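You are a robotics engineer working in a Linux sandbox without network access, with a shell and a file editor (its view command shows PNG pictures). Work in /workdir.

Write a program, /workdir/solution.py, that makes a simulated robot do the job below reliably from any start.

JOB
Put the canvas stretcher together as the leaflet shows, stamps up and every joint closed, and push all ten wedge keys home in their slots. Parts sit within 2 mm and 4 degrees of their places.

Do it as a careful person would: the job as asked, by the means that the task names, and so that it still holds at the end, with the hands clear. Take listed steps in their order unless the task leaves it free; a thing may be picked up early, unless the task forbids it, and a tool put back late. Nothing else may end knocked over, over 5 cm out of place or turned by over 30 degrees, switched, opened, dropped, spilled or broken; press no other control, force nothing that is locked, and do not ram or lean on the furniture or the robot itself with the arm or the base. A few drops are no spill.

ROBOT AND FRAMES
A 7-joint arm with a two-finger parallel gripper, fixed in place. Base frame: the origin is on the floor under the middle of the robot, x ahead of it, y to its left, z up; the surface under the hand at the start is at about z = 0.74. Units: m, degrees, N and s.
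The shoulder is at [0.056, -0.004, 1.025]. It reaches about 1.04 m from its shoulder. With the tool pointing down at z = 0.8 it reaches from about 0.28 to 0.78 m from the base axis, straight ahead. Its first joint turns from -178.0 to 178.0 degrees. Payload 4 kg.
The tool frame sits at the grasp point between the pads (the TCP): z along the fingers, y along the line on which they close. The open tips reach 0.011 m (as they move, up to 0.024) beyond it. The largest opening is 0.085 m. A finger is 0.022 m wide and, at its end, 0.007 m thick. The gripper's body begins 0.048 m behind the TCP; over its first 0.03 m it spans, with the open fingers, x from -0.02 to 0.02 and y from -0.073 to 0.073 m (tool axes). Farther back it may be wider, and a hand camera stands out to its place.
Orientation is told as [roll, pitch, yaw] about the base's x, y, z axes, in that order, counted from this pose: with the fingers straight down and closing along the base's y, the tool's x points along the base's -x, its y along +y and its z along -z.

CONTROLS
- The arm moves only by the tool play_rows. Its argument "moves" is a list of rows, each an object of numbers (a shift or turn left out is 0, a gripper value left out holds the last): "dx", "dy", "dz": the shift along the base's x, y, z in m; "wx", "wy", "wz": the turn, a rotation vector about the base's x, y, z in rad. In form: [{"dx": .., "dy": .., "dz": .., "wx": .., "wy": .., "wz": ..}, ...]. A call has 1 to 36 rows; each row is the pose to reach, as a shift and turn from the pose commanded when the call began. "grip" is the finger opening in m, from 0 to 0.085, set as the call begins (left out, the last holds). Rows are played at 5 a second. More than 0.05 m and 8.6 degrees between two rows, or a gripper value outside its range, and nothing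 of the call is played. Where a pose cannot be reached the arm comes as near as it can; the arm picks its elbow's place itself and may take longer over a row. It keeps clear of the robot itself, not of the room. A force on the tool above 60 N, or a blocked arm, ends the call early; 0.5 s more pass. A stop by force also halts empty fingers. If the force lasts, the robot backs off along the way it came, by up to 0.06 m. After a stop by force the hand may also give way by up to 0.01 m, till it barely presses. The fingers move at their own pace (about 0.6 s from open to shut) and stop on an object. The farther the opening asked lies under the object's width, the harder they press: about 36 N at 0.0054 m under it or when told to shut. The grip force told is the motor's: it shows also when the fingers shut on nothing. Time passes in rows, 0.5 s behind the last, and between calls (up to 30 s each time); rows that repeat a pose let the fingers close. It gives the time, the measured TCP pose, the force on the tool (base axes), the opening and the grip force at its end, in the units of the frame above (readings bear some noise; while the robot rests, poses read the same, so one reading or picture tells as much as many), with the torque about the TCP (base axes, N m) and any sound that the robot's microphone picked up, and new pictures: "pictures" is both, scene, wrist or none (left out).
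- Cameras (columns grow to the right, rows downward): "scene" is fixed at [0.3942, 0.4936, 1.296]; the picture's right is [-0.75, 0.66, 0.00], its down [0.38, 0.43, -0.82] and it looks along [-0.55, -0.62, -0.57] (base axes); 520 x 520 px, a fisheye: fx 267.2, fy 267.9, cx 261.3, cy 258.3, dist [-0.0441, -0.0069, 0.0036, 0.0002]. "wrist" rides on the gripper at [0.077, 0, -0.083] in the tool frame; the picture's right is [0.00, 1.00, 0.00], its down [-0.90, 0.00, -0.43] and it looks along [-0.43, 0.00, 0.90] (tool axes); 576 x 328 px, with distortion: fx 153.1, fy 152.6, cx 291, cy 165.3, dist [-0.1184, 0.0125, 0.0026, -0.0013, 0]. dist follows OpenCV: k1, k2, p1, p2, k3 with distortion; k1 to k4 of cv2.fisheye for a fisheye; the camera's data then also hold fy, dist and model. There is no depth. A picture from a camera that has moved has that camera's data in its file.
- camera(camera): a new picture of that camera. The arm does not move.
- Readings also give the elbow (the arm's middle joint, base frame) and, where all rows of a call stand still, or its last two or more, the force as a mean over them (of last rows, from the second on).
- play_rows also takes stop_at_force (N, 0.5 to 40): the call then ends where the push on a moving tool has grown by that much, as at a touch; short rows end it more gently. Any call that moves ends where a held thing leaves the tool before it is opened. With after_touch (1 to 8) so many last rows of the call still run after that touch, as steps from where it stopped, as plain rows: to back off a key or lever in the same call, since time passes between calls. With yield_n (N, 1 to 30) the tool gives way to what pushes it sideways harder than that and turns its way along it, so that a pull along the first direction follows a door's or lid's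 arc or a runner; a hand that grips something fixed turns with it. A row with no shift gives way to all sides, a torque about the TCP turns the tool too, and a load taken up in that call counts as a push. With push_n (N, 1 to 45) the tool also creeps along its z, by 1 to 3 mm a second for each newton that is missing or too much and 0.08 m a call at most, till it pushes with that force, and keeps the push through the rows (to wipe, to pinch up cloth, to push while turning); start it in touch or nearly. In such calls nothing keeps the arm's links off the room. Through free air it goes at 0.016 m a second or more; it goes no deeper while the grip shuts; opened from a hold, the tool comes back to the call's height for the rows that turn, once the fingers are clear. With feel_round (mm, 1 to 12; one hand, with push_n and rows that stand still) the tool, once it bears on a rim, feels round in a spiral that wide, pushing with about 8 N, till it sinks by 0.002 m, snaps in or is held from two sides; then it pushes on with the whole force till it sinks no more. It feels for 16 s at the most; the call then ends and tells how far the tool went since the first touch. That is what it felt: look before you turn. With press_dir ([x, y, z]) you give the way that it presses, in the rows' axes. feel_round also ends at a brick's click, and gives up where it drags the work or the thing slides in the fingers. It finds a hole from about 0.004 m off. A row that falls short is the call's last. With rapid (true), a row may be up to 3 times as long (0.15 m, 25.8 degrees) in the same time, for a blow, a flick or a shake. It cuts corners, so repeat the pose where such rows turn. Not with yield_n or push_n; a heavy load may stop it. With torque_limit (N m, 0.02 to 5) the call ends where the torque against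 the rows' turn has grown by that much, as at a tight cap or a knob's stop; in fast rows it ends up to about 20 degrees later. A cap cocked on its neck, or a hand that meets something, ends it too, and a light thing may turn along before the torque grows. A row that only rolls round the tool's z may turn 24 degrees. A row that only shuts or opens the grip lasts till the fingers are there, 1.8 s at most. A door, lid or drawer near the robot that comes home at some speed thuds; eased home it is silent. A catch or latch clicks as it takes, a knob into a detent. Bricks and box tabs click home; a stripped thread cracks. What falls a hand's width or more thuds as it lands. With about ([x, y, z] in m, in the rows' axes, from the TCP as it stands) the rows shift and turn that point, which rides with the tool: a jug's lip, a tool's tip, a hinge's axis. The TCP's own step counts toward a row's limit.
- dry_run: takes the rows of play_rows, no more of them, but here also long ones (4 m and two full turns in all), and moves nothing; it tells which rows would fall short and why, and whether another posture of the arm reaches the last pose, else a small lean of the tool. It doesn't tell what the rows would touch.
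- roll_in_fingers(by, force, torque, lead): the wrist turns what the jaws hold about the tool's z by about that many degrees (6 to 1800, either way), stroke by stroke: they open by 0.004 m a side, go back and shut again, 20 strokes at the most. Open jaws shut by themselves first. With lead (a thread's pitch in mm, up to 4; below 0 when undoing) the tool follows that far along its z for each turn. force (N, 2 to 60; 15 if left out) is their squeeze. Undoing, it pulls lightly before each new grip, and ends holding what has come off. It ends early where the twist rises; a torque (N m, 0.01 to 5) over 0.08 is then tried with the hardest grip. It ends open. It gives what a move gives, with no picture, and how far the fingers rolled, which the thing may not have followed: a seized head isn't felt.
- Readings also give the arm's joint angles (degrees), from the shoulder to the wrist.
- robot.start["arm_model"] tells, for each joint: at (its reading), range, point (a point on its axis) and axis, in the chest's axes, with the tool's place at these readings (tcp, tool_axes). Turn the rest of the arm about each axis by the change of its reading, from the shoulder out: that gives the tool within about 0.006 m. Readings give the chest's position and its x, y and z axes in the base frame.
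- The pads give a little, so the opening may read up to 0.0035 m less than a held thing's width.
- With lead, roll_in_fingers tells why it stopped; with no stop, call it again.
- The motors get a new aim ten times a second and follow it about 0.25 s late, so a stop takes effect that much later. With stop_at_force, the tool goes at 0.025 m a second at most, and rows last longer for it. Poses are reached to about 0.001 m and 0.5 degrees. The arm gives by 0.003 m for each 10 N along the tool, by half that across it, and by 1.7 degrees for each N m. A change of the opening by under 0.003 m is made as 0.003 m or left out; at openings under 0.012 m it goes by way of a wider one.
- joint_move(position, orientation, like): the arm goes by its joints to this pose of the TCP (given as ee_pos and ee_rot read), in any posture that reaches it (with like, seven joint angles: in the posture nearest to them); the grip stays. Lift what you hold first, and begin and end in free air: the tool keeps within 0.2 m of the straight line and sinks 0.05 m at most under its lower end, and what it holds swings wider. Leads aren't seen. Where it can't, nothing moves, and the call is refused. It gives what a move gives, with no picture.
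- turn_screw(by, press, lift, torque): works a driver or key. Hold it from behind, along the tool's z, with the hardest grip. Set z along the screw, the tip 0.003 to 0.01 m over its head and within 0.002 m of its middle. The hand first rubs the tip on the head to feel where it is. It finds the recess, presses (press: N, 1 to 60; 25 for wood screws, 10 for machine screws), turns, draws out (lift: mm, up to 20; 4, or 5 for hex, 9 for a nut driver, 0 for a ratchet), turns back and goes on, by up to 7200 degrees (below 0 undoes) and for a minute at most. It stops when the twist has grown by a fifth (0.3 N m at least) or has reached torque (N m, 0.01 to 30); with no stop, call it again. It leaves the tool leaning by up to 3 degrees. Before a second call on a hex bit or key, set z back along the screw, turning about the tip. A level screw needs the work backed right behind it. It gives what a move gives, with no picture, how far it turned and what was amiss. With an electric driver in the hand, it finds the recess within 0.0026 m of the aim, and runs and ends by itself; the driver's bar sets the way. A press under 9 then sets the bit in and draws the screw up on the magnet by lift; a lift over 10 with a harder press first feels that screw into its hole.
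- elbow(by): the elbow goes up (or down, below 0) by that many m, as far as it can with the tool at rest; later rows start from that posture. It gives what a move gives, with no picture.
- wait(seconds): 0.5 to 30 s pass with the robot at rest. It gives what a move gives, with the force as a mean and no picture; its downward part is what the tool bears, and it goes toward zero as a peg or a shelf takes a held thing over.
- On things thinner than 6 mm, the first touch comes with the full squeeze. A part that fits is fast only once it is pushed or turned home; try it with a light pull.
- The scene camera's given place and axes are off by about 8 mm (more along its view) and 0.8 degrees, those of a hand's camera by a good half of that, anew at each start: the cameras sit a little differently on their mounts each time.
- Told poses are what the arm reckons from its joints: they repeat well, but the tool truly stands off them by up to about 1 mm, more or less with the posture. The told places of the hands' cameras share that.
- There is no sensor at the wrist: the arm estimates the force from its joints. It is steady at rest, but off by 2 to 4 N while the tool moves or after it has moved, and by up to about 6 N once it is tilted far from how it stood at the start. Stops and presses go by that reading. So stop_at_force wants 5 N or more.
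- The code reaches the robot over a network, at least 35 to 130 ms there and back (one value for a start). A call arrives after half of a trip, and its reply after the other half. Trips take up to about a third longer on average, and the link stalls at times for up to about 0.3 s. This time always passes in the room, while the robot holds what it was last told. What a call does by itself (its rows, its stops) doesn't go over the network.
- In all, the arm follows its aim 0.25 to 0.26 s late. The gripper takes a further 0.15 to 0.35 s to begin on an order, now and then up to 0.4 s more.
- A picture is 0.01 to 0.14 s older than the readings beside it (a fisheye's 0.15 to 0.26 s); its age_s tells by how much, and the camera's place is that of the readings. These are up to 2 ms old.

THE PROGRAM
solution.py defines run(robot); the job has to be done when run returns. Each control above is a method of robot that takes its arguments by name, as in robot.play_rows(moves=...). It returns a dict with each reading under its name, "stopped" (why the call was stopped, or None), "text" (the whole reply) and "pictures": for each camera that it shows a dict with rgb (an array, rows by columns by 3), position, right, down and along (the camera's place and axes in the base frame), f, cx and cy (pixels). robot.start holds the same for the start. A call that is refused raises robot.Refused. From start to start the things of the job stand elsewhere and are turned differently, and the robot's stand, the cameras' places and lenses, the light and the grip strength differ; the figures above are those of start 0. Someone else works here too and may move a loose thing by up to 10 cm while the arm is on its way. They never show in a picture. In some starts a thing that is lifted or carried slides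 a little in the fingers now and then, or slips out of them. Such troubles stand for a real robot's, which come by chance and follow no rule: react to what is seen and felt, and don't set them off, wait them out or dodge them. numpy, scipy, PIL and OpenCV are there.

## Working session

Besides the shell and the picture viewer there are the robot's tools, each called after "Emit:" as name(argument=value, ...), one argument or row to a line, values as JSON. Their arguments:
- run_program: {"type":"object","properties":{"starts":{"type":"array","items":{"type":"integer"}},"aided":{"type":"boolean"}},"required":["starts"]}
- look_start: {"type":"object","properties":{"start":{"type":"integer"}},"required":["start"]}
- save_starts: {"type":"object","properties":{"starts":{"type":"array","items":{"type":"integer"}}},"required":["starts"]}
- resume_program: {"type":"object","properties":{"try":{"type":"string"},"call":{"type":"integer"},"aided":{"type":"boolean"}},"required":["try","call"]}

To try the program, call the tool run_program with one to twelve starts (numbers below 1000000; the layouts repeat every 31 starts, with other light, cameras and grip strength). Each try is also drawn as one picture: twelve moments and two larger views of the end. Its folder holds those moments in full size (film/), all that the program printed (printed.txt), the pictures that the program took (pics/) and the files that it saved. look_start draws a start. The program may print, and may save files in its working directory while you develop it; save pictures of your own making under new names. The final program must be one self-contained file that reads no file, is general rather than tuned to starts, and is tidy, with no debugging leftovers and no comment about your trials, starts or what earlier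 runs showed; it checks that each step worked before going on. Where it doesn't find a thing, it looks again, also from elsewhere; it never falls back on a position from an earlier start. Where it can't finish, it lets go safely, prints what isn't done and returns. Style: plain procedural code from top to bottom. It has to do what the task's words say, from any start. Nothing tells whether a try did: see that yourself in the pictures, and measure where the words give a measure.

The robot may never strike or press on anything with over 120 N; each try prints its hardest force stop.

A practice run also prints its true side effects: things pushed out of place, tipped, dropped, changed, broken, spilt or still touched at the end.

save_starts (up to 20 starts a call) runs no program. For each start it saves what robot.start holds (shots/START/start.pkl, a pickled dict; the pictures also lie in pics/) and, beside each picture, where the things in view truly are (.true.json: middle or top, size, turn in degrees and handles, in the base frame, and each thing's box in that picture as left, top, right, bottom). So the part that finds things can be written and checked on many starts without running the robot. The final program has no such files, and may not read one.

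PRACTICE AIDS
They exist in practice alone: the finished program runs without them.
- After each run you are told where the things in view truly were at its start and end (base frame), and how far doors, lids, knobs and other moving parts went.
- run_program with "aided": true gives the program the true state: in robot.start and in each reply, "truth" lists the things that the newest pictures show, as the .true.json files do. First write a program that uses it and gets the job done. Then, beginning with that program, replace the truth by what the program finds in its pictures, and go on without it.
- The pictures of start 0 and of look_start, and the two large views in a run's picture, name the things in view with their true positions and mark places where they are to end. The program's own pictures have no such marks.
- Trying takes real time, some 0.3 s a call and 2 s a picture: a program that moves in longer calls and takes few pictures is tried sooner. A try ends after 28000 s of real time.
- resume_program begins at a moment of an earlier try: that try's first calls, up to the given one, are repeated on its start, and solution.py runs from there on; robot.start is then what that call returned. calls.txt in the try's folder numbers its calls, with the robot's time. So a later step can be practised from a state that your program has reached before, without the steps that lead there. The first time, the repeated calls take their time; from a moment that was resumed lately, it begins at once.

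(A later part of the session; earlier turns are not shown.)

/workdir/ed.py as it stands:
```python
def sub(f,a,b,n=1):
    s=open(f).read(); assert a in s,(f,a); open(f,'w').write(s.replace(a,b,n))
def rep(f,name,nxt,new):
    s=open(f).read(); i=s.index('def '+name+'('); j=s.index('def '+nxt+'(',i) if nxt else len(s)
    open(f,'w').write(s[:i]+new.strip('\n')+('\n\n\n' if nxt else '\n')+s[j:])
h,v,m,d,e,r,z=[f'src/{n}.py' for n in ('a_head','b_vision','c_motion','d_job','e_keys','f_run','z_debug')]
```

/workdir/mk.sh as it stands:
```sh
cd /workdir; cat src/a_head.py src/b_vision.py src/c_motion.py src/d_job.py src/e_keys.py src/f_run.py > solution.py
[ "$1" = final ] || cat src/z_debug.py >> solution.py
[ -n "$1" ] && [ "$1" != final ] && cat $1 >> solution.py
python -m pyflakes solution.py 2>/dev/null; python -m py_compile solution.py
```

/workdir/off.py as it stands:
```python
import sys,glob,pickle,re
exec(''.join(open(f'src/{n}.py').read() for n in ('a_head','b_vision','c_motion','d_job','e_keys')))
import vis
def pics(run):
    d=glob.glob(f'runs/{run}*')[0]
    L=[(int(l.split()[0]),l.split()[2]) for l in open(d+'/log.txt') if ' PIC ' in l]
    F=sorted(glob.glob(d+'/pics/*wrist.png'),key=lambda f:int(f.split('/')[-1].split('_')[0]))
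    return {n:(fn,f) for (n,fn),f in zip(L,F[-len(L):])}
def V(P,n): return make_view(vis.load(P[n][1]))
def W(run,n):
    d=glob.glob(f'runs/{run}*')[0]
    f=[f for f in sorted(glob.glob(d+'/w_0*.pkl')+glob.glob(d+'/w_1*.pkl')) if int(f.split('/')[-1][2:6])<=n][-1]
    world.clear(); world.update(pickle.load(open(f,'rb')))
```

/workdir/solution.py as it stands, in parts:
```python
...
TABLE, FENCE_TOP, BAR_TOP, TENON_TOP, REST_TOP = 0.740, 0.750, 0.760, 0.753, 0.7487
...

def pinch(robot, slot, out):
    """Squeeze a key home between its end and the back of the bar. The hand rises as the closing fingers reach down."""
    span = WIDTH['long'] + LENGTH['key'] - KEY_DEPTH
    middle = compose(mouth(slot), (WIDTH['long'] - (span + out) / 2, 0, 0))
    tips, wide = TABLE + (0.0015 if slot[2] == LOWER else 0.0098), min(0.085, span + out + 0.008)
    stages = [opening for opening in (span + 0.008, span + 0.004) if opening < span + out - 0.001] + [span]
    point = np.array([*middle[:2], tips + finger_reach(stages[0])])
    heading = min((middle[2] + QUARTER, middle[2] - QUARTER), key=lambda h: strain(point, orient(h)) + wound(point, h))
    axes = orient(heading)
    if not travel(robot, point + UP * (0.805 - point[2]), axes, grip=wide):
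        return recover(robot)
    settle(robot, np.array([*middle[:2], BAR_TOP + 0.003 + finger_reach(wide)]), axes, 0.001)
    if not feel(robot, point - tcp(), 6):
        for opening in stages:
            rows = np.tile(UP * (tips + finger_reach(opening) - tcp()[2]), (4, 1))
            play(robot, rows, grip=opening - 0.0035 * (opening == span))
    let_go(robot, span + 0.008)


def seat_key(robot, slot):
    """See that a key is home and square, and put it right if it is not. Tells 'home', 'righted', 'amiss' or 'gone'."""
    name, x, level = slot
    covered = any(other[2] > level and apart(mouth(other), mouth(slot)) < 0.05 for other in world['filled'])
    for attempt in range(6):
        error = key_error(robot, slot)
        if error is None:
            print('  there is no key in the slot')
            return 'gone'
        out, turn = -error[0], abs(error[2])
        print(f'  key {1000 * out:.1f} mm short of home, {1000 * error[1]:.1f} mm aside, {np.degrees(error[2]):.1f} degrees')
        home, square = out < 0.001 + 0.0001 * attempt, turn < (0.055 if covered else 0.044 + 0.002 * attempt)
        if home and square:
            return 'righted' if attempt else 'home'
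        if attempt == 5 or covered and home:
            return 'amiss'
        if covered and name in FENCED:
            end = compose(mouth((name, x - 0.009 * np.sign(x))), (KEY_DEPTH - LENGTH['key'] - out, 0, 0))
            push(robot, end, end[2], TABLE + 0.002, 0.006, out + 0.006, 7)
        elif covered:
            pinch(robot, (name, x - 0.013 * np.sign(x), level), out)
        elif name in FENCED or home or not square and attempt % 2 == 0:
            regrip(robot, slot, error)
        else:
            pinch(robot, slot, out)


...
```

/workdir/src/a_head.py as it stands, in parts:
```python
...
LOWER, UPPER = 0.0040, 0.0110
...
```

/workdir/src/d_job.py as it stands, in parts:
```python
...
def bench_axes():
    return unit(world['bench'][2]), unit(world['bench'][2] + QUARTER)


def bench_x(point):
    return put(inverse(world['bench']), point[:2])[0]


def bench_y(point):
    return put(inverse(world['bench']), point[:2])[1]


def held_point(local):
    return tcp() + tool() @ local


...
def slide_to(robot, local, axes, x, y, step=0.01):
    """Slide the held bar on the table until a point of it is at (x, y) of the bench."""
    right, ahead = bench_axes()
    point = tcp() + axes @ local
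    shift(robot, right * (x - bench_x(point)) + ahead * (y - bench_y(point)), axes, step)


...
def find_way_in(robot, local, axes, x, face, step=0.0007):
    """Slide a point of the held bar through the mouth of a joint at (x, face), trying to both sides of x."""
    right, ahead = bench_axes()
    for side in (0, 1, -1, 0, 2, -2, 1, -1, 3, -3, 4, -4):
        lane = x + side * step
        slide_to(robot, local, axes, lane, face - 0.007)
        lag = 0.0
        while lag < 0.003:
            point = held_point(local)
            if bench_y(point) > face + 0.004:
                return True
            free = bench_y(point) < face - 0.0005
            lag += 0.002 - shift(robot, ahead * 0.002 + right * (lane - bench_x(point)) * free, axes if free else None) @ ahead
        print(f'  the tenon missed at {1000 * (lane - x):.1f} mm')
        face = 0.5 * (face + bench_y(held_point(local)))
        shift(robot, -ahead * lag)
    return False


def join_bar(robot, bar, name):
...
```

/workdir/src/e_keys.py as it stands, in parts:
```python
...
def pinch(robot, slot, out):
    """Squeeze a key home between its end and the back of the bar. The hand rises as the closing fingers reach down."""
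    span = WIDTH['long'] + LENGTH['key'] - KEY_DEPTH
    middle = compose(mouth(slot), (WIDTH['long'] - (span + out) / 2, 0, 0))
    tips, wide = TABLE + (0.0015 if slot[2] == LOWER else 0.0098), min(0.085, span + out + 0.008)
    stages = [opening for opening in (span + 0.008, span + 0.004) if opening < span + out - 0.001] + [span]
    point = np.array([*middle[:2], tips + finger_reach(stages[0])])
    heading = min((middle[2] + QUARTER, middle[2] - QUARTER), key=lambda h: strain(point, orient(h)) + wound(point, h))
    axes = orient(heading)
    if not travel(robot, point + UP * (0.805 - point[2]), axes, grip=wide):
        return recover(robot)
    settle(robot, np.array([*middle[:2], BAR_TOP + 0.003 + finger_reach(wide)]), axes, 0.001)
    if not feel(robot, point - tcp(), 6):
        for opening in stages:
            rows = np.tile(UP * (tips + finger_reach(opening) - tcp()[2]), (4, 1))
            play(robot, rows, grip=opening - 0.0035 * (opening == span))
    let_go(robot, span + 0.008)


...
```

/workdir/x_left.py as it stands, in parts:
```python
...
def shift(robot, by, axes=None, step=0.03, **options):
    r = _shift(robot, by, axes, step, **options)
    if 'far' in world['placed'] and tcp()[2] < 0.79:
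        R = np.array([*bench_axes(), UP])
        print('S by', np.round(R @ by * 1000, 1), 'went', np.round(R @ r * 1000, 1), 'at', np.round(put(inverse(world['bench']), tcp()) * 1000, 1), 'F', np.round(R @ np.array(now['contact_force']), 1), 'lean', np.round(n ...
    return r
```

```bash
cd /workdir && grep '^##' runs/035_start22/log.txt | awk '/right bar/{f=1} f' | sed -n 1,75p | cut -c1-150 | sed 's/  */ /g'
```

```text
## [109] right bar: 0.1 mm short of its place
## [117] S by [ -0.3 -0.6 -17.9] went [ -0.6 -1.1 -17.5] at [ 9.4 -283.6 786.7] F [ 0.8 -0.5 0.9] lean [0.3 0. ]
## [118] S by [ 0.3 0.5 -22.4] went [ 0.8 -0. -22.4] at [ 10.3 -283.6 764.3] F [0.1 0.2 0.8] lean [0.3 0. ]
## [122] S by [ 0.5 -0. -15.3] went [ 0.6 -0.2 -15. ] at [ 40.1 -155.2 788.6] F [-0.1 0.6 2. ] lean [-0.3 0.3]
## [123] S by [ 0. 0. -34.] went [ 0.1 0.4 -24.1] at [ 40.2 -154.8 764.5] F [0.4 0.8 1.8] lean [-0.2 0.2]
## [133] S by [ -0.1 0.5 -18.7] went [ -0.1 0.4 -18.8] at [ 40.1 -175. 786.2] F [-1.2 0.4 0.5] lean [-0.1 -0.2]
## [134] S by [ -0.1 0.1 -12.4] went [ -0.6 0.6 -12. ] at [ 39.5 -174.3 774.2] F [0.8 1.2 1.5] lean [-0. -0.2]
## [136] S by [ 0.1 0. -1. ] went [0.2 0.2 0.1] at [ 39.8 -174.1 774.4] F [ 1.1 -1.2 2.6] lean [0. 0.2]
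## [137] S by [-22. 7.6 0. ] went [-21.6 7.7 -0.2] at [ 18.3 -166.4 774.2] F [3.7 1.7 2. ] lean [ 0.2 -0. ]
## [138] S by [-0.6 2. 0. ] went [-0.1 0.4 0. ] at [ 18.2 -166. 774.2] F [ 5. -0.9 4.8] lean [-0.1 -0.1]
## [139] S by [-0.6 2. 0. ] went [ 0. 1.3 -0.2] at [ 18.2 -164.8 774. ] F [ 3.4 -1.7 4.6] lean [-0.4 -0.2]
## [140] S by [-0.6 2. 0. ] went [0.1 1.8 0. ] at [ 18.4 -162.9 774. ] F [ 7.3 -2.5 5.2] lean [-0.4 -0.1]
## [141] S by [-0.7 2. 0. ] went [0. 1.7 0. ] at [ 18.4 -161.2 774. ] F [ 5.4 -4.9 4.2] lean [0. 0.1]
## [142] S by [-0.7 2. 0. ] went [-0.1 1.8 -0.1] at [ 18.2 -159.4 773.9] F [ 4.9 -3.7 5.5] lean [ 0.4 -0.1]
## [143] S by [0. 2. 0.] went [ 0.1 1.7 -0.3] at [ 18.4 -157.7 773.6] F [ 6.1 -4.3 4.8] lean [ 0.6 -0.2]
## [143] the tenon missed at 0.0 mm
## [144] S by [ 0. -3.3 0. ] went [0. 0.1 0. ] at [ 18.4 -157.6 773.6] F [ 6.9 -0.7 3.8] lean [ 0.6 -0.1]
## [145] S by [ 0.2 -7.9 0. ] went [-0.1 -5.4 0.2] at [ 18.2 -162.9 773.8] F [6.7 3. 2.4] lean [ 0.6 -0.1]
## [146] S by [0.5 2. 0. ] went [-0. -0.1 -0.1] at [ 18.2 -163.1 773.7] F [6.6 1.1 3.6] lean [-0.1 -0.1]
## [147] S by [0.3 2. 0. ] went [0. 0. 0.] at [ 18.2 -163.1 773.7] F [ 6.5 -2. 4.2] lean [-0.2 -0.1]
## [147] the tenon missed at 0.7 mm
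## [148] S by [-0. -4.1 0. ] went [ 0.1 -1.1 -0.2] at [ 18.3 -164.1 773.5] F [4.9 3.2 4.4] lean [-0.1 0. ]
## [149] S by [-1.1 -3.7 0. ] went [-0. -4.1 0.2] at [ 18.3 -168.2 773.7] F [7.4 2.8 0.3] lean [-0. 0.]
## [150] S by [-1.3 2. 0. ] went [-0.1 -0.1 0. ] at [ 18.2 -168.3 773.7] F [ 9.1 -0.4 3.3] lean [-0. 0.]
## [151] S by [-1.2 2. 0. ] went [-0.1 0.1 0. ] at [ 18.1 -168.2 773.7] F [10.7 -4.2 3.2] lean [-0.2 -0.1]
## [151] the tenon missed at -0.7 mm
## [152] S by [-0. -4. 0.] went [0. 0. 0.] at [ 18.1 -168.2 773.7] F [11.3 3. 1.9] lean [-0.1 -0.2]
## [153] S by [-0.3 -3.3 0. ] went [ 0.2 -2.1 -0.2] at [ 18.3 -170.3 773.5] F [11. 5.1 0.3] lean [-0.1 0.1]
## [154] S by [-0.4 2. 0. ] went [-0. -0.4 -0.1] at [ 18.3 -170.7 773.4] F [13. 1.5 1.4] lean [-0.2 0.1]
## [155] S by [-0.4 2. 0. ] went [0. 0. 0.1] at [ 18.3 -170.7 773.5] F [13.4 -0.9 4.6] lean [-0.2 0. ]
## [155] the tenon missed at 0.0 mm
## [156] S by [ 0. -4.4 0. ] went [-0.1 -0.1 0. ] at [ 18.3 -170.8 773.5] F [13.8 5.8 1.4] lean [-0.1 0. ]
## [157] S by [ 1. -3.9 0. ] went [-0.1 -3.6 0.3] at [ 18.2 -174.4 773.8] F [12.5 6. 1.4] lean [ 0.2 -0. ]
## [158] S by [1.1 2. 0. ] went [ 0.1 -0.1 -0.1] at [ 18.3 -174.5 773.7] F [10.1 3.2 2.2] lean [0.2 0.1]
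## [159] S by [1. 2. 0.] went [-0.1 0.1 0. ] at [ 18.2 -174.4 773.7] F [8.1 0.1 1.8] lean [-0.2 0. ]
## [159] the tenon missed at 1.4 mm
## [160] S by [-0. -4. 0.] went [ 0.2 -0.8 -0.6] at [ 18.4 -175.2 773.1] F [8.4 5.4 0. ] lean [-0.2 0. ]
## [161] S by [-2. -2.9 0. ] went [-0.1 -2.4 0.3] at [ 18.3 -177.6 773.4] F [10.7 5. 1.8] lean [ 0.1 -0. ]
## [162] S by [-1.8 2. 0. ] went [-0.1 -0.1 0. ] at [ 18.2 -177.6 773.4] F [13.6 2. 2.8] lean [ 0.2 -0.2]
## [163] S by [-1.8 2. 0. ] went [0. 0. 0.] at [ 18.2 -177.6 773.4] F [16.8 -0.8 3.8] lean [-0. -0.3]
## [163] the tenon missed at -1.4 mm
## [164] S by [ 0. -4.1 0. ] went [ 0. 0. -0.1] at [ 18.2 -177.6 773.3] F [16.1 5.9 2.6] lean [-0. -0.2]
## [165] S by [ 0.3 -3.7 0. ] went [-0.2 -2.9 0.1] at [ 18. -180.5 773.4] F [17.2 7.8 1.8] lean [ 0.1 -0.3]
## [166] S by [0.5 2. 0. ] went [ 0.2 -0.1 -0.1] at [ 18.2 -180.6 773.3] F [18.2 5.1 1.9] lean [-0.2 0.1]
## [167] S by [0.4 2. 0. ] went [0. 0. 0.] at [ 18.2 -180.6 773.3] F [17.1 1.7 3.5] lean [-0.2 0.1]
## [167] the tenon missed at 0.7 mm
## [168] S by [-0. -4.1 0. ] went [-0. -0.3 0. ] at [ 18.2 -180.9 773.3] F [15.4 7.5 1.2] lean [-0.2 0.1]
## [169] S by [-1.1 -3.6 0. ] went [ 0.2 -3. 0.3] at [ 18.4 -183.9 773.6] F [18.3 7.9 1. ] lean [0.2 0.2]
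## [170] S by [-1.1 2. 0. ] went [-0.3 -0.1 0.2] at [ 18.1 -184.1 773.8] F [19.4 3.4 2.7] lean [ 0.1 -0.4]
## [171] S by [-1.1 2. 0. ] went [ 0.1 -0. -0.2] at [ 18.3 -184.1 773.6] F [22.1 -0.2 5.5] lean [-0. -0.1]
## [171] the tenon missed at -0.7 mm
## [172] S by [-0. -4.1 0. ] went [-0.1 -0.1 0. ] at [ 18.2 -184.1 773.6] F [22.6 6.3 3.4] lean [-0. -0.2]
## [173] S by [ 1.8 -3.7 0. ] went [ 0.3 -3.8 -0.2] at [ 18.5 -188. 773.4] F [20.9 5.9 2.3] lean [0. 0.2]
## [174] S by [1.2 2. 0. ] went [0. 0. 0.] at [ 18.5 -188. 773.4] F [18.7 4.4 3.4] lean [-0.1 0.3]
## [175] S by [1.2 2. 0. ] went [-0.1 0. 0.1] at [ 18.3 -188. 773.5] F [14.2 -0.8 3.6] lean [-0.2 -0.1]
## [175] the tenon missed at 2.1 mm
## [176] S by [ 0. -4. 0.] went [ 0.1 -0.1 0. ] at [ 18.4 -188. 773.5] F [15.1 5.8 1.1] lean [-0.2 -0.1]
## [177] S by [-2.7 -3.4 0. ] went [-0.5 -3.6 -0.1] at [ 17.9 -191.6 773.4] F [21. 8.9 4.4] lean [-0. -0.3]
## [178] S by [-2.2 2. 0. ] went [ 0.1 -0.1 -0.1] at [ 18. -191.8 773.3] F [23.1 5.5 3.5] lean [ 0.1 -0.1]
## [179] S by [-2.5 2. 0. ] went [0. 0. 0.] at [ 18. -191.8 773.3] F [26.4 1.4 5.9] lean [-0.1 -0.2]
## [179] the tenon missed at -2.1 mm
## [180] S by [-0. -4.1 0. ] went [-0.1 -0.1 0. ] at [ 18. -191.9 773.3] F [27.1 8. 3.3] lean [-0.1 -0.2]
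## [181] S by [ 2.7 -3.3 0. ] went [ 0.2 -2.5 -0.1] at [ 18.2 -194.3 773.2] F [23.8 9.4 2.9] lean [0. 0.2]
## [182] S by [2.6 2. 0. ] went [-0. -0.1 0. ] at [ 18.2 -194.5 773.2] F [19.7 5.8 4.3] lean [0.1 0.3]
## [183] S by [2.6 2. 0. ] went [0. 0. 0.] at [ 18.2 -194.5 773.2] F [14.4 1.1 5. ] lean [0. 0.3]
## [183] the tenon missed at 2.8 mm
## [184] S by [-0. -4.1 0. ] went [ 0.1 -0.4 0. ] at [ 18.2 -194.8 773.2] F [14.7 5.6 2.4] lean [0.1 0.3]
## [185] S by [-3.2 -3.5 0. ] went [-0.2 -2.2 0.2] at [ 18. -197. 773.4] F [20.8 8.9 2.5] lean [ 0.2 -0.3]
## [186] S by [-3.3 2. 0. ] went [-0.1 -0.4 0. ] at [ 18. -197.4 773.4] F [23.9 4.6 2.8] lean [-0. -0.3]
## [187] S by [-3. 2. 0.] went [-0.1 0.1 -0.1] at [ 17.9 -197.3 773.3] F [29.8 3.4 3.3] lean [-0.3 -0.3]
## [187] the tenon missed at -2.8 mm
## [188] S by [ 0. -4.3 0. ] went [-0. -0.1 0. ] at [ 17.9 -197.4 773.3] F [31.1 9.8 3.5] lean [-0.3 -0.3]
## [188] left bar: 78.0 mm short of its place
## [189] S by [ 0.1 22.9 0. ] went [ 0.2 8.2 -0.4] at [ 18. -189.2 772.9] F [ 27.5 -14.1 11.1] lean [-1.8 -0.1]
## [190] S by [22. 14.8 0. ] went [ 4.7 24.9 0.4] at [ 22.7 -164.4 773.3] F [-1. -1. 2.7] lean [1.1 1.7]
```

```bash
cd /workdir && cat cmp.py crop.py | head -50; sed -n 690,790p runs/034_start23/calls.txt | awk '{printf "%s:%s ", $1, substr($4,1,4)} END{print ""}'; ls runs/034_start23/pics | grep png | tail -62 | tr '\n' ' '; grep -c . runs/034_start23/printed.txt; head -30 runs/034_start23/printed.txt
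```

```text
from off import *
ims=[]
for a in sys.argv[1:]:
    run,n=a.split(':'); P=pics(run); n=min(k for k in P if k>=int(n))
    im=cv2.imread(P[n][1])[0:200,120:460]; im=cv2.resize(im,None,fx=2.2,fy=2.2,interpolation=cv2.INTER_CUBIC); cv2.putText(im,f'{run}:{n}',(5,20),0,0.7,(0,255,255),2); ims.append(im)
while len(ims)%2: ims.append(ims[0]*0)
cv2.imwrite('v/w.png',np.vstack([np.hstack(ims[i:i+2]) for i in range(0,len(ims),2)]))
from off import *
P=pics(sys.argv[1]); ims=[]
for n in sys.argv[2:]:
    im=cv2.imread(P[int(n)][1])[20:190,206:376]; im=cv2.resize(im,None,fx=2.6,fy=2.6,interpolation=cv2.INTER_CUBIC); cv2.putText(im,n,(5,20),0,0.7,(0,255,255),2); ims.append(im)
while len(ims)%3: ims.append(ims[0]*0)
cv2.imwrite('v/w.png',np.vstack([np.hstack(ims[i:i+3]) for i in range(0,len(ims),3)]))
690:play 691:play 692:play 693:play 694:play 695:play 696:play 697:play 698:came 699:play 700:play 701:play 702:play 703:play 704:play 705:play 706:play 707:play 708:came 709:play 710:play 711:play 712:play 713:play 714:play 715:play 716:play 717:play 718:came 719:play 720:play 721:play 722:play 723:play 724:play 725:play 726:play 727:play 728:play 729:play 730:came 731:play 732:play 733:came 734:play 735:play 736:play 737:play 738:play 739:play 740:play 741:play 742:play 743:play 744:play 745:play 746:play 747:play 748:play 749:play 750:play 751:play 752:play 753:came 754:play 755:came 756:play 757:play 758:came 759:play 760:play 761:came 762:play 763:play 764:play 765:came 766:play 767:play 768:came 769:play 770:play 771:came 772:play 773:play 774:play 775:play 776:play 777:play 778:play 779:play 780:play 781:came 782:play 783:play 784:came 785:play 786:play 787:came 788:play 789:play 790:play 
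625_wrist.png 628_wrist.png 640_wrist.png 649_wrist.png 651_wrist.png 653_wrist.png 659_wrist.png 662_wrist.png 675_wrist.png 685_wrist.png 687_wrist.png 689_wrist.png 695_wrist.png 698_wrist.png 711_wrist.png 721_wrist.png 723_wrist.png 725_wrist.png 730_wrist.png 741_wrist.png 752_wrist.png 762_wrist.png 772_wrist.png 785_wrist.png 788_wrist.png 808_wrist.png 810_wrist.png 813_wrist.png 816_wrist.png 821_wrist.png 824_wrist.png 827_wrist.png 837_wrist.png 840_wrist.png 843_wrist.png 847_wrist.png 850_wrist.png 853_wrist.png 874_wrist.png 876_wrist.png 879_wrist.png 882_wrist.png 886_wrist.png 895_wrist.png 898_wrist.png 901_wrist.png 906_wrist.png 909_wrist.png 913_wrist.png 916_wrist.png 919_wrist.png 939_wrist.png 941_wrist.png 944_wrist.png 947_wrist.png 951_wrist.png 955_wrist.png 958_wrist.png 962_wrist.png 965_wrist.png 969_wrist.png 972_wrist.png 78
first long bar: in the corner
right bar: 0.4 mm short of its place
laying a cross bar aside
left bar: -0.2 mm short of its place
  the tenon missed at 0.0 mm
  the tenon missed at 0.7 mm
middle bar: -1.0 mm short of its place
second long bar: -0.2 mm short of its place
frame: the worst bar is 1.3 mm from its place
key 1
  key -0.3 mm short of home, 0.8 mm aside, -0.4 degrees
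key 2
  key -0.3 mm short of home, 0.2 mm aside, -1.0 degrees
key 3
  key -0.3 mm short of home, 0.1 mm aside, 0.0 degrees
key 4
  key 1.0 mm short of home, -0.2 mm aside, 0.4 degrees
  key -0.1 mm short of home, -0.1 mm aside, 0.0 degrees
key 5
  key -0.1 mm short of home, -0.1 mm aside, -0.4 degrees
key 6
  key 0.2 mm short of home, -0.2 mm aside, -1.0 degrees
frame: the worst bar is 1.2 mm from its place
  key 0.0 mm short of home, 0.8 mm aside, -0.2 degrees
  key -0.2 mm short of home, 0.3 mm aside, -0.2 degrees
  key -0.4 mm short of home, 0.2 mm aside, -0.6 degrees
  key 0.6 mm short of home, -0.1 mm aside, 1.3 degrees
  key 0.3 mm short of home, -0.2 mm aside, 0.4 degrees
  key 0.7 mm short of home, -0.3 mm aside, -0.8 degrees
key 7
```

```bash
cd /workdir && python - <<'E'
import cv2,numpy as np
ims=[]
for n in (723,725,730,741,752,762,772,785):
    im=cv2.imread(f'runs/034_start23/pics/{n}_wrist.png')[40:220,190:400]; im=cv2.resize(im,None,fx=1.9,fy=1.9,interpolation=cv2.INTER_CUBIC); cv2.putText(im,str(n),(5,20),0,0.7,(0,255,255),2); ims.append(im)
cv2.imwrite('v/w.png',np.vstack([np.hstack(ims[i:i+4]) for i in (0,4)]))
E
sed -n 676,745p runs/034_start23/calls.txt | awk '{printf "%s:%s:%s ", $1, $2, substr($4,1,1)} END{print ""}'
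```

```text
676:941.2:p 677:941.2:c 678:944.6:p 679:945.6:p 680:946.5:p 681:948.1:p 682:949.9:p 683:951.8:p 684:954.4:p 685:955.4:p 686:956.2:p 687:959.2:p 688:959.2:c 689:962.4:p 690:963.3:p 691:964.3:p 692:966.0:p 693:968.3:p 694:970.7:p 695:971.7:p 696:972.5:p 697:975.4:p 698:975.5:c 699:978.6:p 700:979.6:p 701:980.5:p 702:982.3:p 703:984.3:p 704:986.5:p 705:987.4:p 706:988.2:p 707:991.2:p 708:991.2:c 709:994.3:p 710:995.3:p 711:996.3:p 712:998.0:p 713:999.8:p 714:1002.4:p 715:1003.4:p 716:1004.1:p 717:1007.2:p 718:1007.3:c 719:1010.4:p 720:1011.3:p 721:1012.1:p 722:1012.9:p 723:1013.8:p 724:1015.6:p 725:1017.4:p 726:1019.4:p 727:1020.3:p 728:1021.1:p 729:1024.1:p 730:1024.1:c 731:1025.1:p 732:1028.4:p 733:1028.5:c 734:1030.5:p 735:1031.3:p 736:1032.7:p 737:1035.7:p 738:1036.5:p 739:1037.4:p 740:1041.4:p 741:1042.2:p 742:1043.6:p 743:1047.0:p 744:1047.8:p 745:1048.9:p 
```

View /workdir/v/w.png

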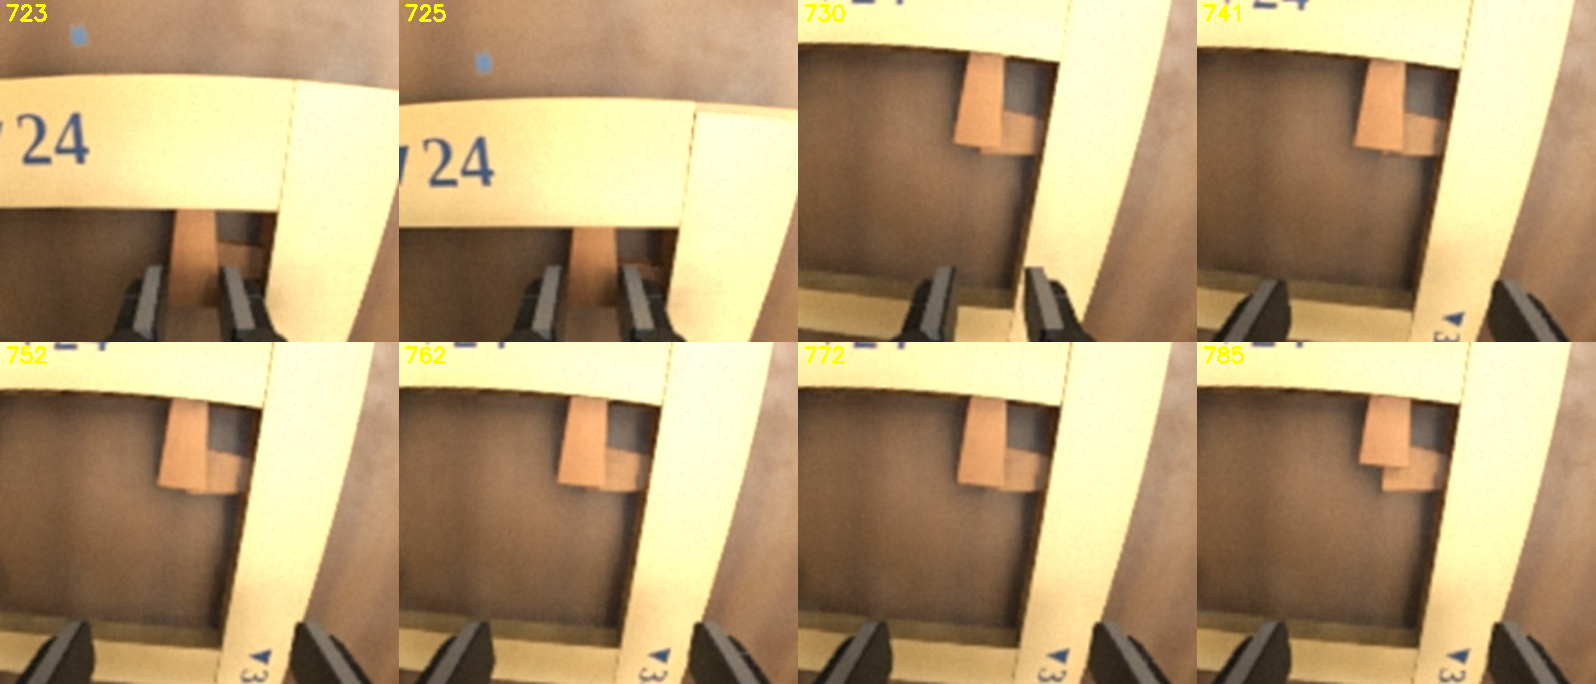

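```bash
cd /workdir && cat res.py && python - <<'E'
from ed import *
sub(d,'''    """Slide a point of the held bar through the mouth of a joint at (x, face), trying to both sides of x."""
    right, ahead = bench_axes()
    for side in (0, 1, -1, 0, 2, -2, 1, -1, 3, -3, 4, -4):
        lane = x + side * step
        slide_to(robot, local, axes, lane, face - 0.007)
        lag = 0.0
        while lag < 0.003:
            point = held_point(local)
            if bench_y(point) > face + 0.004:
                return True
            free = bench_y(point) < face - 0.0005
            lag += 0.002 - shift(robot, ahead * 0.002 + right * (lane - bench_x(point)) * free, axes if free else None) @ ahead
''','''    """Slide a point of the held bar through the mouth of a joint at (x, face), trying to both sides of x.

    A bar that lies against the fence cannot follow sideways, so the hand's aim may lead it only by a little."""
    right, ahead = bench_axes()
    lead = 0.0
    for side in (0, 1, -1, 0, 2, -2, 1, -1, 3, -3, 4, -4):
        lane = x + side * step
        slide_to(robot, local, axes, lane, face - 0.007)
        point, lag, went = held_point(local), 0.0, np.zeros(3)
        lead += lane - bench_x(point)
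        while went @ ahead > 0.0012 or lag < (0.003 if bench_y(point) > face - 0.004 else 0.006):
            if bench_y(point) > face + 0.004:
                return True
            free = bench_y(point) < face - 0.0005
            aside = (np.clip(lead + lane - bench_x(point), -0.0012, 0.0012) - lead) * free
            went = shift(robot, ahead * 0.002 + right * aside, axes if free else None)
            point, lag, lead = held_point(local), lag + 0.002 - went @ ahead, lead + aside - went @ right
''')
sub(d,"face = 0.5 * (face + bench_y(held_point(local)))","face = 0.5 * (face + bench_y(point))")
sub(e,"TABLE + (0.0015 if slot[2] == LOWER else 0.0098)","TABLE + (0.0015 if slot[2] == LOWER else PT[0])")
E
ls runs/033_start34/*.pkl | tail -4; grep -n '^69[2-4] ' runs/033_start34/log.txt | cut -c1-120
python res.py runs/033_start34/w_0647_set_key.pkl "globals()['PT']=[0.0085]; pinch(robot,SLOTS[9],0.0098); print(key_error(robot,SLOTS[9])*1000)"
```

```text
import sys,base64,os
b=base64.b64encode(open(sys.argv[1],'rb').read()).decode()
body=open(sys.argv[2]).read() if os.path.exists(sys.argv[2]) else '    '+sys.argv[2]
open('/workdir/x_res.py','w').write(f"\nimport base64\ndef assemble(robot):\n    world.update(_pk.loads(base64.b64decode('{b}')))\n{body}\n")
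os.system('bash /workdir/mk.sh x_res.py')
runs/033_start34/w_0554_set_key.pkl
runs/033_start34/w_0601_set_key.pkl
runs/033_start34/w_0647_set_key.pkl
runs/033_start34/w_end.pkl
729:692 960.3 travel<look_at<key_error<seat_key d=[34.9, 47.3, -3.3] [0.2744, -0.3746, 0.8117] [0.1, -0.1, 51.8] F[0.1, 
730:693 PIC picture<look_at<key_error<seat_key<set_key
732:694 963.6 travel<pinch<seat_key<set_key d=[-54.9, -68.9, -6.7] [0.2198, -0.445, 0.8049] [0.2, 0.0, 136.2] F[0.3, -2.
```

Emit:
resume_program(
  try="033_start34",
  call=692,
  aided=true,
)

```text
start 34: the program ran to its end; ended at 974 s after 9 calls; force stops 0; side effects: none; picture: runs/036_start34/film.png
truly, at the start (base frame, m): short stretcher bar middle [0.685, -0.239, 0.75], turned 48.0 degrees; short stretcher bar middle [0.259, -0.367, 0.75], turned 55.0 degrees; crossbar middle [0.701, 0.022, 0.75], turned 134.0 degrees; long stretcher bar middle [0.166, -0.57, 0.75], turned 136.0 degrees; wedge key middle [0.498, -0.021, 0.751], turned 144.0 degrees; wedge key middle [-0.018, -0.678, 0.751], turned -20.0 degrees; wedge key middle [0.54, -0.052, 0.751], turned 144.0 degrees; wedge key middle [0.031, -0.695, 0.751], turned -20.0 degrees; wedge key middle [0.583, -0.082, 0.751], turned 144.0 degrees; wedge key middle [0.08, -0.713, 0.751], turned -20.0 degrees; wedge key middle [0.129, -0.73, 0.751], turned -20.0 degrees; wedge key middle [0.178, -0.747, 0.751], turned -20.0 degrees; long stretcher bar middle [0.424, -0.452, 0.75], turned -135.0 degrees; leaflet middle [0.633, -0.526, 0.873], turned -131.0 degrees
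truly, at the end (base frame, m): short stretcher bar middle [0.464, -0.272, 0.75], turned -45.0 degrees; short stretcher bar middle [0.244, -0.491, 0.75], turned 135.0 degrees; crossbar middle [0.354, -0.382, 0.75], turned 135.0 degrees; long stretcher bar middle [0.283, -0.311, 0.75], turned 45.0 degrees; wedge key middle [0.376, -0.253, 0.746], turned 44.0 degrees; wedge key middle [0.378, -0.466, 0.746], turned -135.0 degrees; wedge key middle [0.41, -0.252, 0.753], turned -45.0 degrees; wedge key middle [0.332, -0.511, 0.746], turned -135.0 degrees; wedge key middle [0.224, -0.403, 0.746], turned 45.0 degrees; wedge key middle [0.298, -0.51, 0.753], turned 135.0 degrees; wedge key middle [0.331, -0.297, 0.746], turned 45.0 degrees; wedge key middle [0.233, -0.431, 0.752], turned 134.0 degrees; long stretcher bar middle [0.425, -0.452, 0.75], turned -135.0 degrees; leaflet middle [0.633, -0.526, 0.873], turned -131.0 degrees
## [8] done: the frame is closed and all ten keys are home
```

```bash
cd /workdir && python res.py runs/033_start34/w_0647_set_key.pkl "globals()['PT']=[0.0135]; pinch(robot,SLOTS[9],0.0098); raise RuntimeError(str([np.round(key_error(robot,s)*1000,1) for s in (SLOTS[9],SLOTS[3],SLOTS[5])]))"
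```

```text
(no output)
```

Emit:
resume_program(
  try="033_start34",
  call=692,
  aided=true,
)

```text
start 34: the program ran to its end; ended at 987 s after 18 calls; force stops 0; side effects: none; picture: runs/037_start34/film.png
truly, at the start (base frame, m): short stretcher bar middle [0.685, -0.239, 0.75], turned 48.0 degrees; short stretcher bar middle [0.259, -0.367, 0.75], turned 55.0 degrees; crossbar middle [0.701, 0.022, 0.75], turned 134.0 degrees; long stretcher bar middle [0.166, -0.57, 0.75], turned 136.0 degrees; wedge key middle [0.498, -0.021, 0.751], turned 144.0 degrees; wedge key middle [-0.018, -0.678, 0.751], turned -20.0 degrees; wedge key middle [0.54, -0.052, 0.751], turned 144.0 degrees; wedge key middle [0.031, -0.695, 0.751], turned -20.0 degrees; wedge key middle [0.583, -0.082, 0.751], turned 144.0 degrees; wedge key middle [0.08, -0.713, 0.751], turned -20.0 degrees; wedge key middle [0.129, -0.73, 0.751], turned -20.0 degrees; wedge key middle [0.178, -0.747, 0.751], turned -20.0 degrees; long stretcher bar middle [0.424, -0.452, 0.75], turned -135.0 degrees; leaflet middle [0.633, -0.526, 0.873], turned -131.0 degrees
truly, at the end (base frame, m): short stretcher bar middle [0.464, -0.272, 0.75], turned -45.0 degrees; short stretcher bar middle [0.245, -0.491, 0.75], turned 135.0 degrees; crossbar middle [0.354, -0.382, 0.75], turned 135.0 degrees; long stretcher bar middle [0.283, -0.311, 0.75], turned 45.0 degrees; wedge key middle [0.483, -0.36, 0.746], turned -135.0 degrees; wedge key middle [0.377, -0.253, 0.746], turned 45.0 degrees; wedge key middle [0.378, -0.466, 0.746], turned -135.0 degrees; wedge key middle [0.41, -0.252, 0.753], turned -45.0 degrees; wedge key middle [0.333, -0.511, 0.746], turned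 -135.0 degrees; wedge key middle [0.484, -0.325, 0.753], turned -45.0 degrees; wedge key middle [0.224, -0.404, 0.746], turned 43.0 degrees; wedge key middle [0.298, -0.511, 0.753], turned 135.0 degrees; wedge key middle [0.331, -0.297, 0.746], turned 45.0 degrees; wedge key middle [0.232, -0.432, 0.752], turned 134.0 degrees; long stretcher bar middle [0.425, -0.452, 0.75], turned -135.0 degrees; leaflet middle [0.633, -0.526, 0.873], turned -131.0 degrees
## [17] not done: [array([-8.9,  1.1, -8.1]), array([-11.5,   1.1, -68.3]), array([ -1.1,   0.2, -24.8])]; 5 of 5 bars are joined and 9 of 10 keys are in
```

```bash
cd /workdir && python res.py runs/033_start34/w_0647_set_key.pkl "globals()['PT']=[0]; out=[]
    for t in (0.0128,0.0121,0.0114,0.0107,0.010):
        PT[0]=t; pinch(robot,SLOTS[9],0.0098); er=key_error(robot,SLOTS[9]); out.append((t,np.round(er*1000,1)))
        if er[0]>-0.002: break
    raise RuntimeError(str(out))"
```

```text
(no output)
```

Emit:
resume_program(
  try="033_start34",
  call=692,
  aided=true,
)

```text
start 34: the program ran to its end; ended at 1019 s after 34 calls; force stops 0; side effects: none; picture: runs/038_start34/film.png
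truly, at the start (base frame, m): short stretcher bar middle [0.685, -0.239, 0.75], turned 48.0 degrees; short stretcher bar middle [0.259, -0.367, 0.75], turned 55.0 degrees; crossbar middle [0.701, 0.022, 0.75], turned 134.0 degrees; long stretcher bar middle [0.166, -0.57, 0.75], turned 136.0 degrees; wedge key middle [0.498, -0.021, 0.751], turned 144.0 degrees; wedge key middle [-0.018, -0.678, 0.751], turned -20.0 degrees; wedge key middle [0.54, -0.052, 0.751], turned 144.0 degrees; wedge key middle [0.031, -0.695, 0.751], turned -20.0 degrees; wedge key middle [0.583, -0.082, 0.751], turned 144.0 degrees; wedge key middle [0.08, -0.713, 0.751], turned -20.0 degrees; wedge key middle [0.129, -0.73, 0.751], turned -20.0 degrees; wedge key middle [0.178, -0.747, 0.751], turned -20.0 degrees; long stretcher bar middle [0.424, -0.452, 0.75], turned -135.0 degrees; leaflet middle [0.633, -0.526, 0.873], turned -131.0 degrees
truly, at the end (base frame, m): short stretcher bar middle [0.464, -0.272, 0.75], turned -45.0 degrees; short stretcher bar middle [0.244, -0.491, 0.75], turned 135.0 degrees; crossbar middle [0.354, -0.382, 0.75], turned 135.0 degrees; long stretcher bar middle [0.283, -0.311, 0.75], turned 45.0 degrees; wedge key middle [0.377, -0.253, 0.746], turned 44.0 degrees; wedge key middle [0.378, -0.466, 0.746], turned -135.0 degrees; wedge key middle [0.41, -0.252, 0.753], turned -45.0 degrees; wedge key middle [0.333, -0.511, 0.746], turned -135.0 degrees; wedge key middle [0.224, -0.403, 0.746], turned 43.0 degrees; wedge key middle [0.298, -0.51, 0.753], turned 135.0 degrees; wedge key middle [0.331, -0.297, 0.746], turned 45.0 degrees; wedge key middle [0.224, -0.437, 0.753], turned 135.0 degrees; long stretcher bar middle [0.425, -0.452, 0.75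], turned -135.0 degrees; leaflet middle [0.633, -0.526, 0.873], turned -131.0 degrees
## [33] not done: [(0.0128, array([-8.8,  1.2, -9.3])), (0.0121, array([-8.3,  1.2,  3.7])), (0.0114, array([ 0.4, -0.3, -0.2]))]; 5 of 5 bars are joined and 9 of 10 keys are in
```

```bash
cd /workdir && python - <<'E'
from ed import *
sub(e,'''def pinch(robot, slot, out):
    """Squeeze a key home between its end and the back of the bar. The hand rises as the closing fingers reach down."""
''','''def pinch(robot, slot, out, attempt):
    """Squeeze a key home between its end and the back of the bar. The hand rises as the closing fingers reach down.

    At an upper key the fingertip has to pass just over the lower one, so each attempt takes another height."""
''')
sub(e,'''    tips, wide = TABLE + (0.0015 if slot[2] == LOWER else PT[0]), min(0.085, span + out + 0.008)
''','''    tips = TABLE + (0.0015 if slot[2] == LOWER else (0.0104, 0.0114, 0.0094)[attempt % 3])
    wide = min(0.085, span + out + 0.008)
''')
sub(e,"pinch(robot, (name, x - 0.013 * np.sign(x), level), out)","pinch(robot, (name, x - 0.013 * np.sign(x), level), out, attempt)")
sub(e,"            pinch(robot, slot, out)\n","            pinch(robot, slot, out, attempt)\n")
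E
bash mk.sh && grep -n 'PT\b' solution.py
```

```text
(no output)
```

Emit:
run_program(
  starts=[22,23,25],
  aided=true,
)

```text
start 22: the program ran to its end; ended at 1393 s after 953 calls; force stops 0; side effects: none; picture: runs/039_start22/film.png
truly, at the start (base frame, m): short stretcher bar middle [0.338, -0.091, 0.75], turned 34.0 degrees; short stretcher bar middle [0.065, -0.513, 0.75], turned -41.0 degrees; crossbar middle [0.588, -0.176, 0.75], turned -49.0 degrees; long stretcher bar middle [0.15, -0.488, 0.75], turned 133.0 degrees; wedge key middle [0.633, -0.026, 0.751], turned 141.0 degrees; wedge key middle [-0.036, -0.511, 0.751], turned -55.0 degrees; wedge key middle [0.673, -0.059, 0.751], turned 141.0 degrees; wedge key middle [-0.006, -0.554, 0.751], turned -55.0 degrees; wedge key middle [0.713, -0.092, 0.751], turned 141.0 degrees; wedge key middle [0.024, -0.596, 0.751], turned -55.0 degrees; wedge key middle [0.754, -0.124, 0.751], turned 141.0 degrees; wedge key middle [0.053, -0.639, 0.751], turned -55.0 degrees; wedge key middle [0.794, -0.157, 0.751], turned 141.0 degrees; wedge key middle [0.083, -0.681, 0.751], turned -55.0 degrees; long stretcher bar middle [0.255, -0.447, 0.75], turned -52.0 degrees; key rest middle [0.715, -0.09, 0.744], turned -129.0 degrees
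truly, at the end (base frame, m): short stretcher bar middle [0.464, -0.201, 0.75], turned -45.0 degrees; short stretcher bar middle [0.245, -0.421, 0.75], turned 135.0 degrees; crossbar middle [0.354, -0.311, 0.75], turned -45.0 degrees; long stretcher bar middle [0.283, -0.24, 0.75], turned 45.0 degrees; wedge key middle [0.332, -0.44, 0.746], turned -135.0 degrees; wedge key middle [0.484, -0.289, 0.746], turned 45.0 degrees; wedge key middle [0.331, -0.227, 0.746], turned 45.0 degrees; wedge key middle [0.378, -0.395, 0.746], turned -135.0 degrees; wedge key middle [0.411, -0.181, 0.753], turned -45.0 degrees; wedge key middle [0.225, -0.333, 0.746], turned 47.0 degrees; wedge key middle [0.299, -0.44, 0.753], turned 134.0 degrees; wedge key middle [0.376, -0.182, 0.746], turned 44.0 degrees; wedge key middle [0.225, -0.367, 0.753], turned 135.0 degrees; wedge key middle [0.484, -0.255, 0.753], turned -45.0 degrees; long stretcher bar middle [0.425, -0.382, 0.75], turned -135.0 degrees; leaflet middle [0.661, -0.453, 0.873], turned -133.0 degrees
## [952] done: the frame is closed and all ten keys are home

start 23: the program ran to its end; ended at 1101 s after 785 calls; force stops 0; side effects: none; picture: runs/039_start23/film.png
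truly, at the start (base frame, m): short stretcher bar middle [0.511, 0.525, 0.75], turned -157.0 degrees; short stretcher bar middle [0.327, -0.158, 0.75], turned 30.0 degrees; crossbar middle [0.354, 0.045, 0.75], turned 152.0 degrees; long stretcher bar middle [0.509, -0.311, 0.75], turned -179.0 degrees; wedge key middle [0.308, 0.303, 0.751], turned -154.0 degrees; wedge key middle [0.387, -0.435, 0.751], turned 15.0 degrees; wedge key middle [0.355, 0.326, 0.751], turned -154.0 degrees; wedge key middle [0.437, -0.422, 0.751], turned 15.0 degrees; wedge key middle [0.401, 0.349, 0.751], turned -154.0 degrees; wedge key middle [0.487, -0.408, 0.751], turned 15.0 degrees; wedge key middle [0.448, 0.373, 0.751], turned -154.0 degrees; wedge key middle [0.537, -0.395, 0.751], turned 15.0 degrees; wedge key middle [0.494, 0.396, 0.751], turned -154.0 degrees; wedge key middle [0.587, -0.381, 0.751], turned 15.0 degrees; long stretcher bar middle [0.502, -0.057, 0.75], turned 92.0 degrees; key rest middle [0.488, -0.411, 0.744], turned -75.0 degrees
truly, at the end (base frame, m): short stretcher bar middle [0.421, 0.135, 0.75], turned 0.0 degrees; short stretcher bar middle [0.42, -0.174, 0.75], turned 180.0 degrees; crossbar middle [0.421, -0.02, 0.75], turned -180.0 degrees; long stretcher bar middle [0.321, -0.02, 0.75], turned 90.0 degrees; wedge key middle [0.497, 0.087, 0.746], turned -89.0 degrees; wedge key middle [0.345, 0.023, 0.746], turned 90.0 degrees; wedge key middle [0.497, -0.062, 0.746], turned -90.0 degrees; wedge key middle [0.497, -0.126, 0.746], turned -91.0 degrees; wedge key middle [0.472, 0.112, 0.753], turned -1.0 degrees; wedge key middle [0.344, -0.127, 0.746], turned 90.0 degrees; wedge key middle [0.473, -0.151, 0.753], turned -180.0 degrees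; wedge key middle [0.369, -0.151, 0.753], turned 180.0 degrees; long stretcher bar middle [0.52, -0.02, 0.75], turned -90.0 degrees; leaflet middle [0.739, 0.042, 0.873], turned -85.0 degrees; key rest middle [0.488, -0.411, 0.744], turned -75.0 degrees
## [784] done: the frame is closed and all ten keys are home

start 25: the program ran to its end; ended at 1200 s after 830 calls; force stops 0; side effects: none; picture: runs/039_start25/film.png
truly, at the start (base frame, m): short stretcher bar middle [0.36, -0.138, 0.75], turned -179.0 degrees; short stretcher bar middle [0.153, -0.353, 0.75], turned 61.0 degrees; crossbar middle [0.296, -0.265, 0.75], turned -43.0 degrees; long stretcher bar middle [0.184, -0.501, 0.75], turned 53.0 degrees; wedge key middle [0.557, -0.076, 0.751], turned 166.0 degrees; wedge key middle [-0.061, -0.558, 0.751], turned -53.0 degrees; wedge key middle [0.607, -0.088, 0.751], turned 166.0 degrees; wedge key middle [-0.03, -0.599, 0.751], turned -53.0 degrees; wedge key middle [0.658, -0.101, 0.751], turned 166.0 degrees; wedge key middle [0.002, -0.641, 0.751], turned -53.0 degrees; wedge key middle [0.708, -0.114, 0.751], turned 166.0 degrees; wedge key middle [0.033, -0.683, 0.751], turned -53.0 degrees; wedge key middle [0.759, -0.127, 0.751], turned 166.0 degrees; wedge key middle [0.064, -0.725, 0.751], turned -53.0 degrees; long stretcher bar middle [0.354, -0.452, 0.75], turned -135.0 degrees; key rest middle [0.658, -0.099, 0.744], turned -104.0 degrees
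truly, at the end (base frame, m): short stretcher bar middle [0.393, -0.272, 0.75], turned -45.0 degrees; short stretcher bar middle [0.174, -0.491, 0.75], turned 135.0 degrees; crossbar middle [0.283, -0.382, 0.75], turned -45.0 degrees; long stretcher bar middle [0.213, -0.311, 0.75], turned 45.0 degrees; wedge key middle [0.413, -0.36, 0.746], turned -135.0 degrees; wedge key middle [0.262, -0.511, 0.746], turned -135.0 degrees; wedge key middle [0.307, -0.466, 0.746], turned -134.0 degrees; wedge key middle [0.155, -0.404, 0.746], turned 46.0 degrees; wedge key middle [0.26, -0.298, 0.746], turned 44.0 degrees; wedge key middle [0.305, -0.252, 0.746], turned 45.0 degrees; wedge key middle [0.34, -0.252, 0.753], turned -44.0 degrees; wedge key middle [0.413, -0.326, 0.753], turned -46.0 degrees; wedge key middle [0.228, -0.511, 0.753], turned 135.0 degrees; wedge key middle [0.154, -0.438, 0.753], turned -45.0 degrees; long stretcher bar middle [0.354, -0.452, 0.75], turned -135.0 degrees; leaflet middle [0.476, -0.621, 0.873], turned -142.0 degrees
## [829] done: the frame is closed and all ten keys are home
```

```bash
cd /workdir && python sm.py 039; grep '^   T' runs/039_start22/log.txt | grep -o 'w\[0.48[0-9]*, -0.28[0-9]*, [0-9.]*\][-0-9./]*' | tail -2;  grep '^   T' runs/039_start25/log.txt | grep -o 'w\[0.15[0-9]*, -0.43[0-9]*, [0-9.]*\][-0-9./]*' | tail -2
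```

```text
===== runs/039_start22
[43] stopped: stopped in row 6: the held thing left the tool | [43] the bar has slipped out | [87] first long bar: in the corner | [123] right bar: 0.0s | [165] left bar: -0.3s | [172] the bar has been moved | [186] stopped: stopped in row 7: the held thing left the tool | [186] the bar has slipped out | [197] lifting the bar off what it lies on | [243] middle bar: 0.2s | [289] second long bar: -0.4s | [312] frame: 0.6 | [312] key 1 | [321] stopped: stopped in row 11: the held thing left the tool | [321] the key has slipped out | [340] tipping the key over | [378] key 2 | [412] key 3 | [446] key 4 | [481] key 1.7s -0.0a 0.8 | [492] key 5 | [538] the key does not go in | [565] key 6 | [589] frame: 0.7 | [666] frame: 0.6 | [684] key 7 | [719] key 8 | [752] key 9 | [798] key 10 | [844] key 9.5s 0.8a -0.8 | [855] key 8.3s 0.7a -0.0 | [865] key 7.6s 0.8a -0.5 | [886] key 1.1s 0.3a 0.2 | [952] done: the frame is closed and all ten keys are home
===== runs/039_start23
[74] first long bar: in the corner | [109] right bar: -1.9s | [114] laying a cross bar aside | [166] left bar: -2.1s | [204] middle bar: -0.4s | [251] second long bar: -0.6s | [274] frame: 1.4 | [274] key 1 | [307] key 2 | [341] key 3 | [374] key 4 | [407] key 9.6s -0.1a 0.7 | [418] key 5 | [452] key 2.4s -0.7a 1.2 | [463] key 6 | [522] frame: 1.0 | [534] key 1.3s 0.1a 0.2 | [573] frame: 1.3 | [591] key 7 | [626] key 8 | [660] key 9 | [694] key 10 | [752] frame: 1.4 | [784] done: the frame is closed and all ten keys are home
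===== runs/039_start25
[59] first long bar: in the corner | [61] laying a cross bar aside | [109] left bar: -0.8s | [114] laying a long bar aside | [161] right bar: -0.6s | [199] middle bar: -0.2s | [211] stopped: stopped in row 6: the held thing left the tool | [211] the bar has slipped out | [259] second long bar: -0.2s | [282] frame: 0.5 | [282] key 1 | [315] key 2 | [325] stopped: stopped in row 8: the held thing left the tool | [325] the key has slipped out | [361] key 3 | [394] key 4 | [428] key 5 | [462] key 6 | [541] frame: 0.6 | [559] key 7 | [593] key 8 | [603] stopped: stopped in row 13: the held thing left the tool | [603] the key has slipped out | [615] the key is not between the fingers | [653] key 9 | [699] key 10 | [765] key 1.3s 0.4a -0.1 | [797] frame: 0.6 | [829] done: the frame is closed and all ten keys are home
w[0.484, -0.289, 0.746]45/178
w[0.484, -0.289, 0.746]45/178
w[0.154, -0.438, 0.753]-45/178
w[0.154, -0.438, 0.753]-45/178
```

```bash
cd /workdir && cp -r src src_bak8 && bash mk.sh final && cp solution.py final_v3.py && diff final_v2.py solution.py | grep -c '^[<>]'; awk 'length>140' solution.py | wc -l; grep -n 'pickle\|open(\|truth\|debug' solution.py; ls runs | sed 's/.*start//' | sort -n | uniq | tr '\n' ' '
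```

```text
30
0
0 1 2 3 4 5 6 7 8 9 10 11 12 13 14 15 16 17 18 19 20 21 22 23 24 25 26 31 32 34 35 36 38 41 42 43 44 45 46 
```

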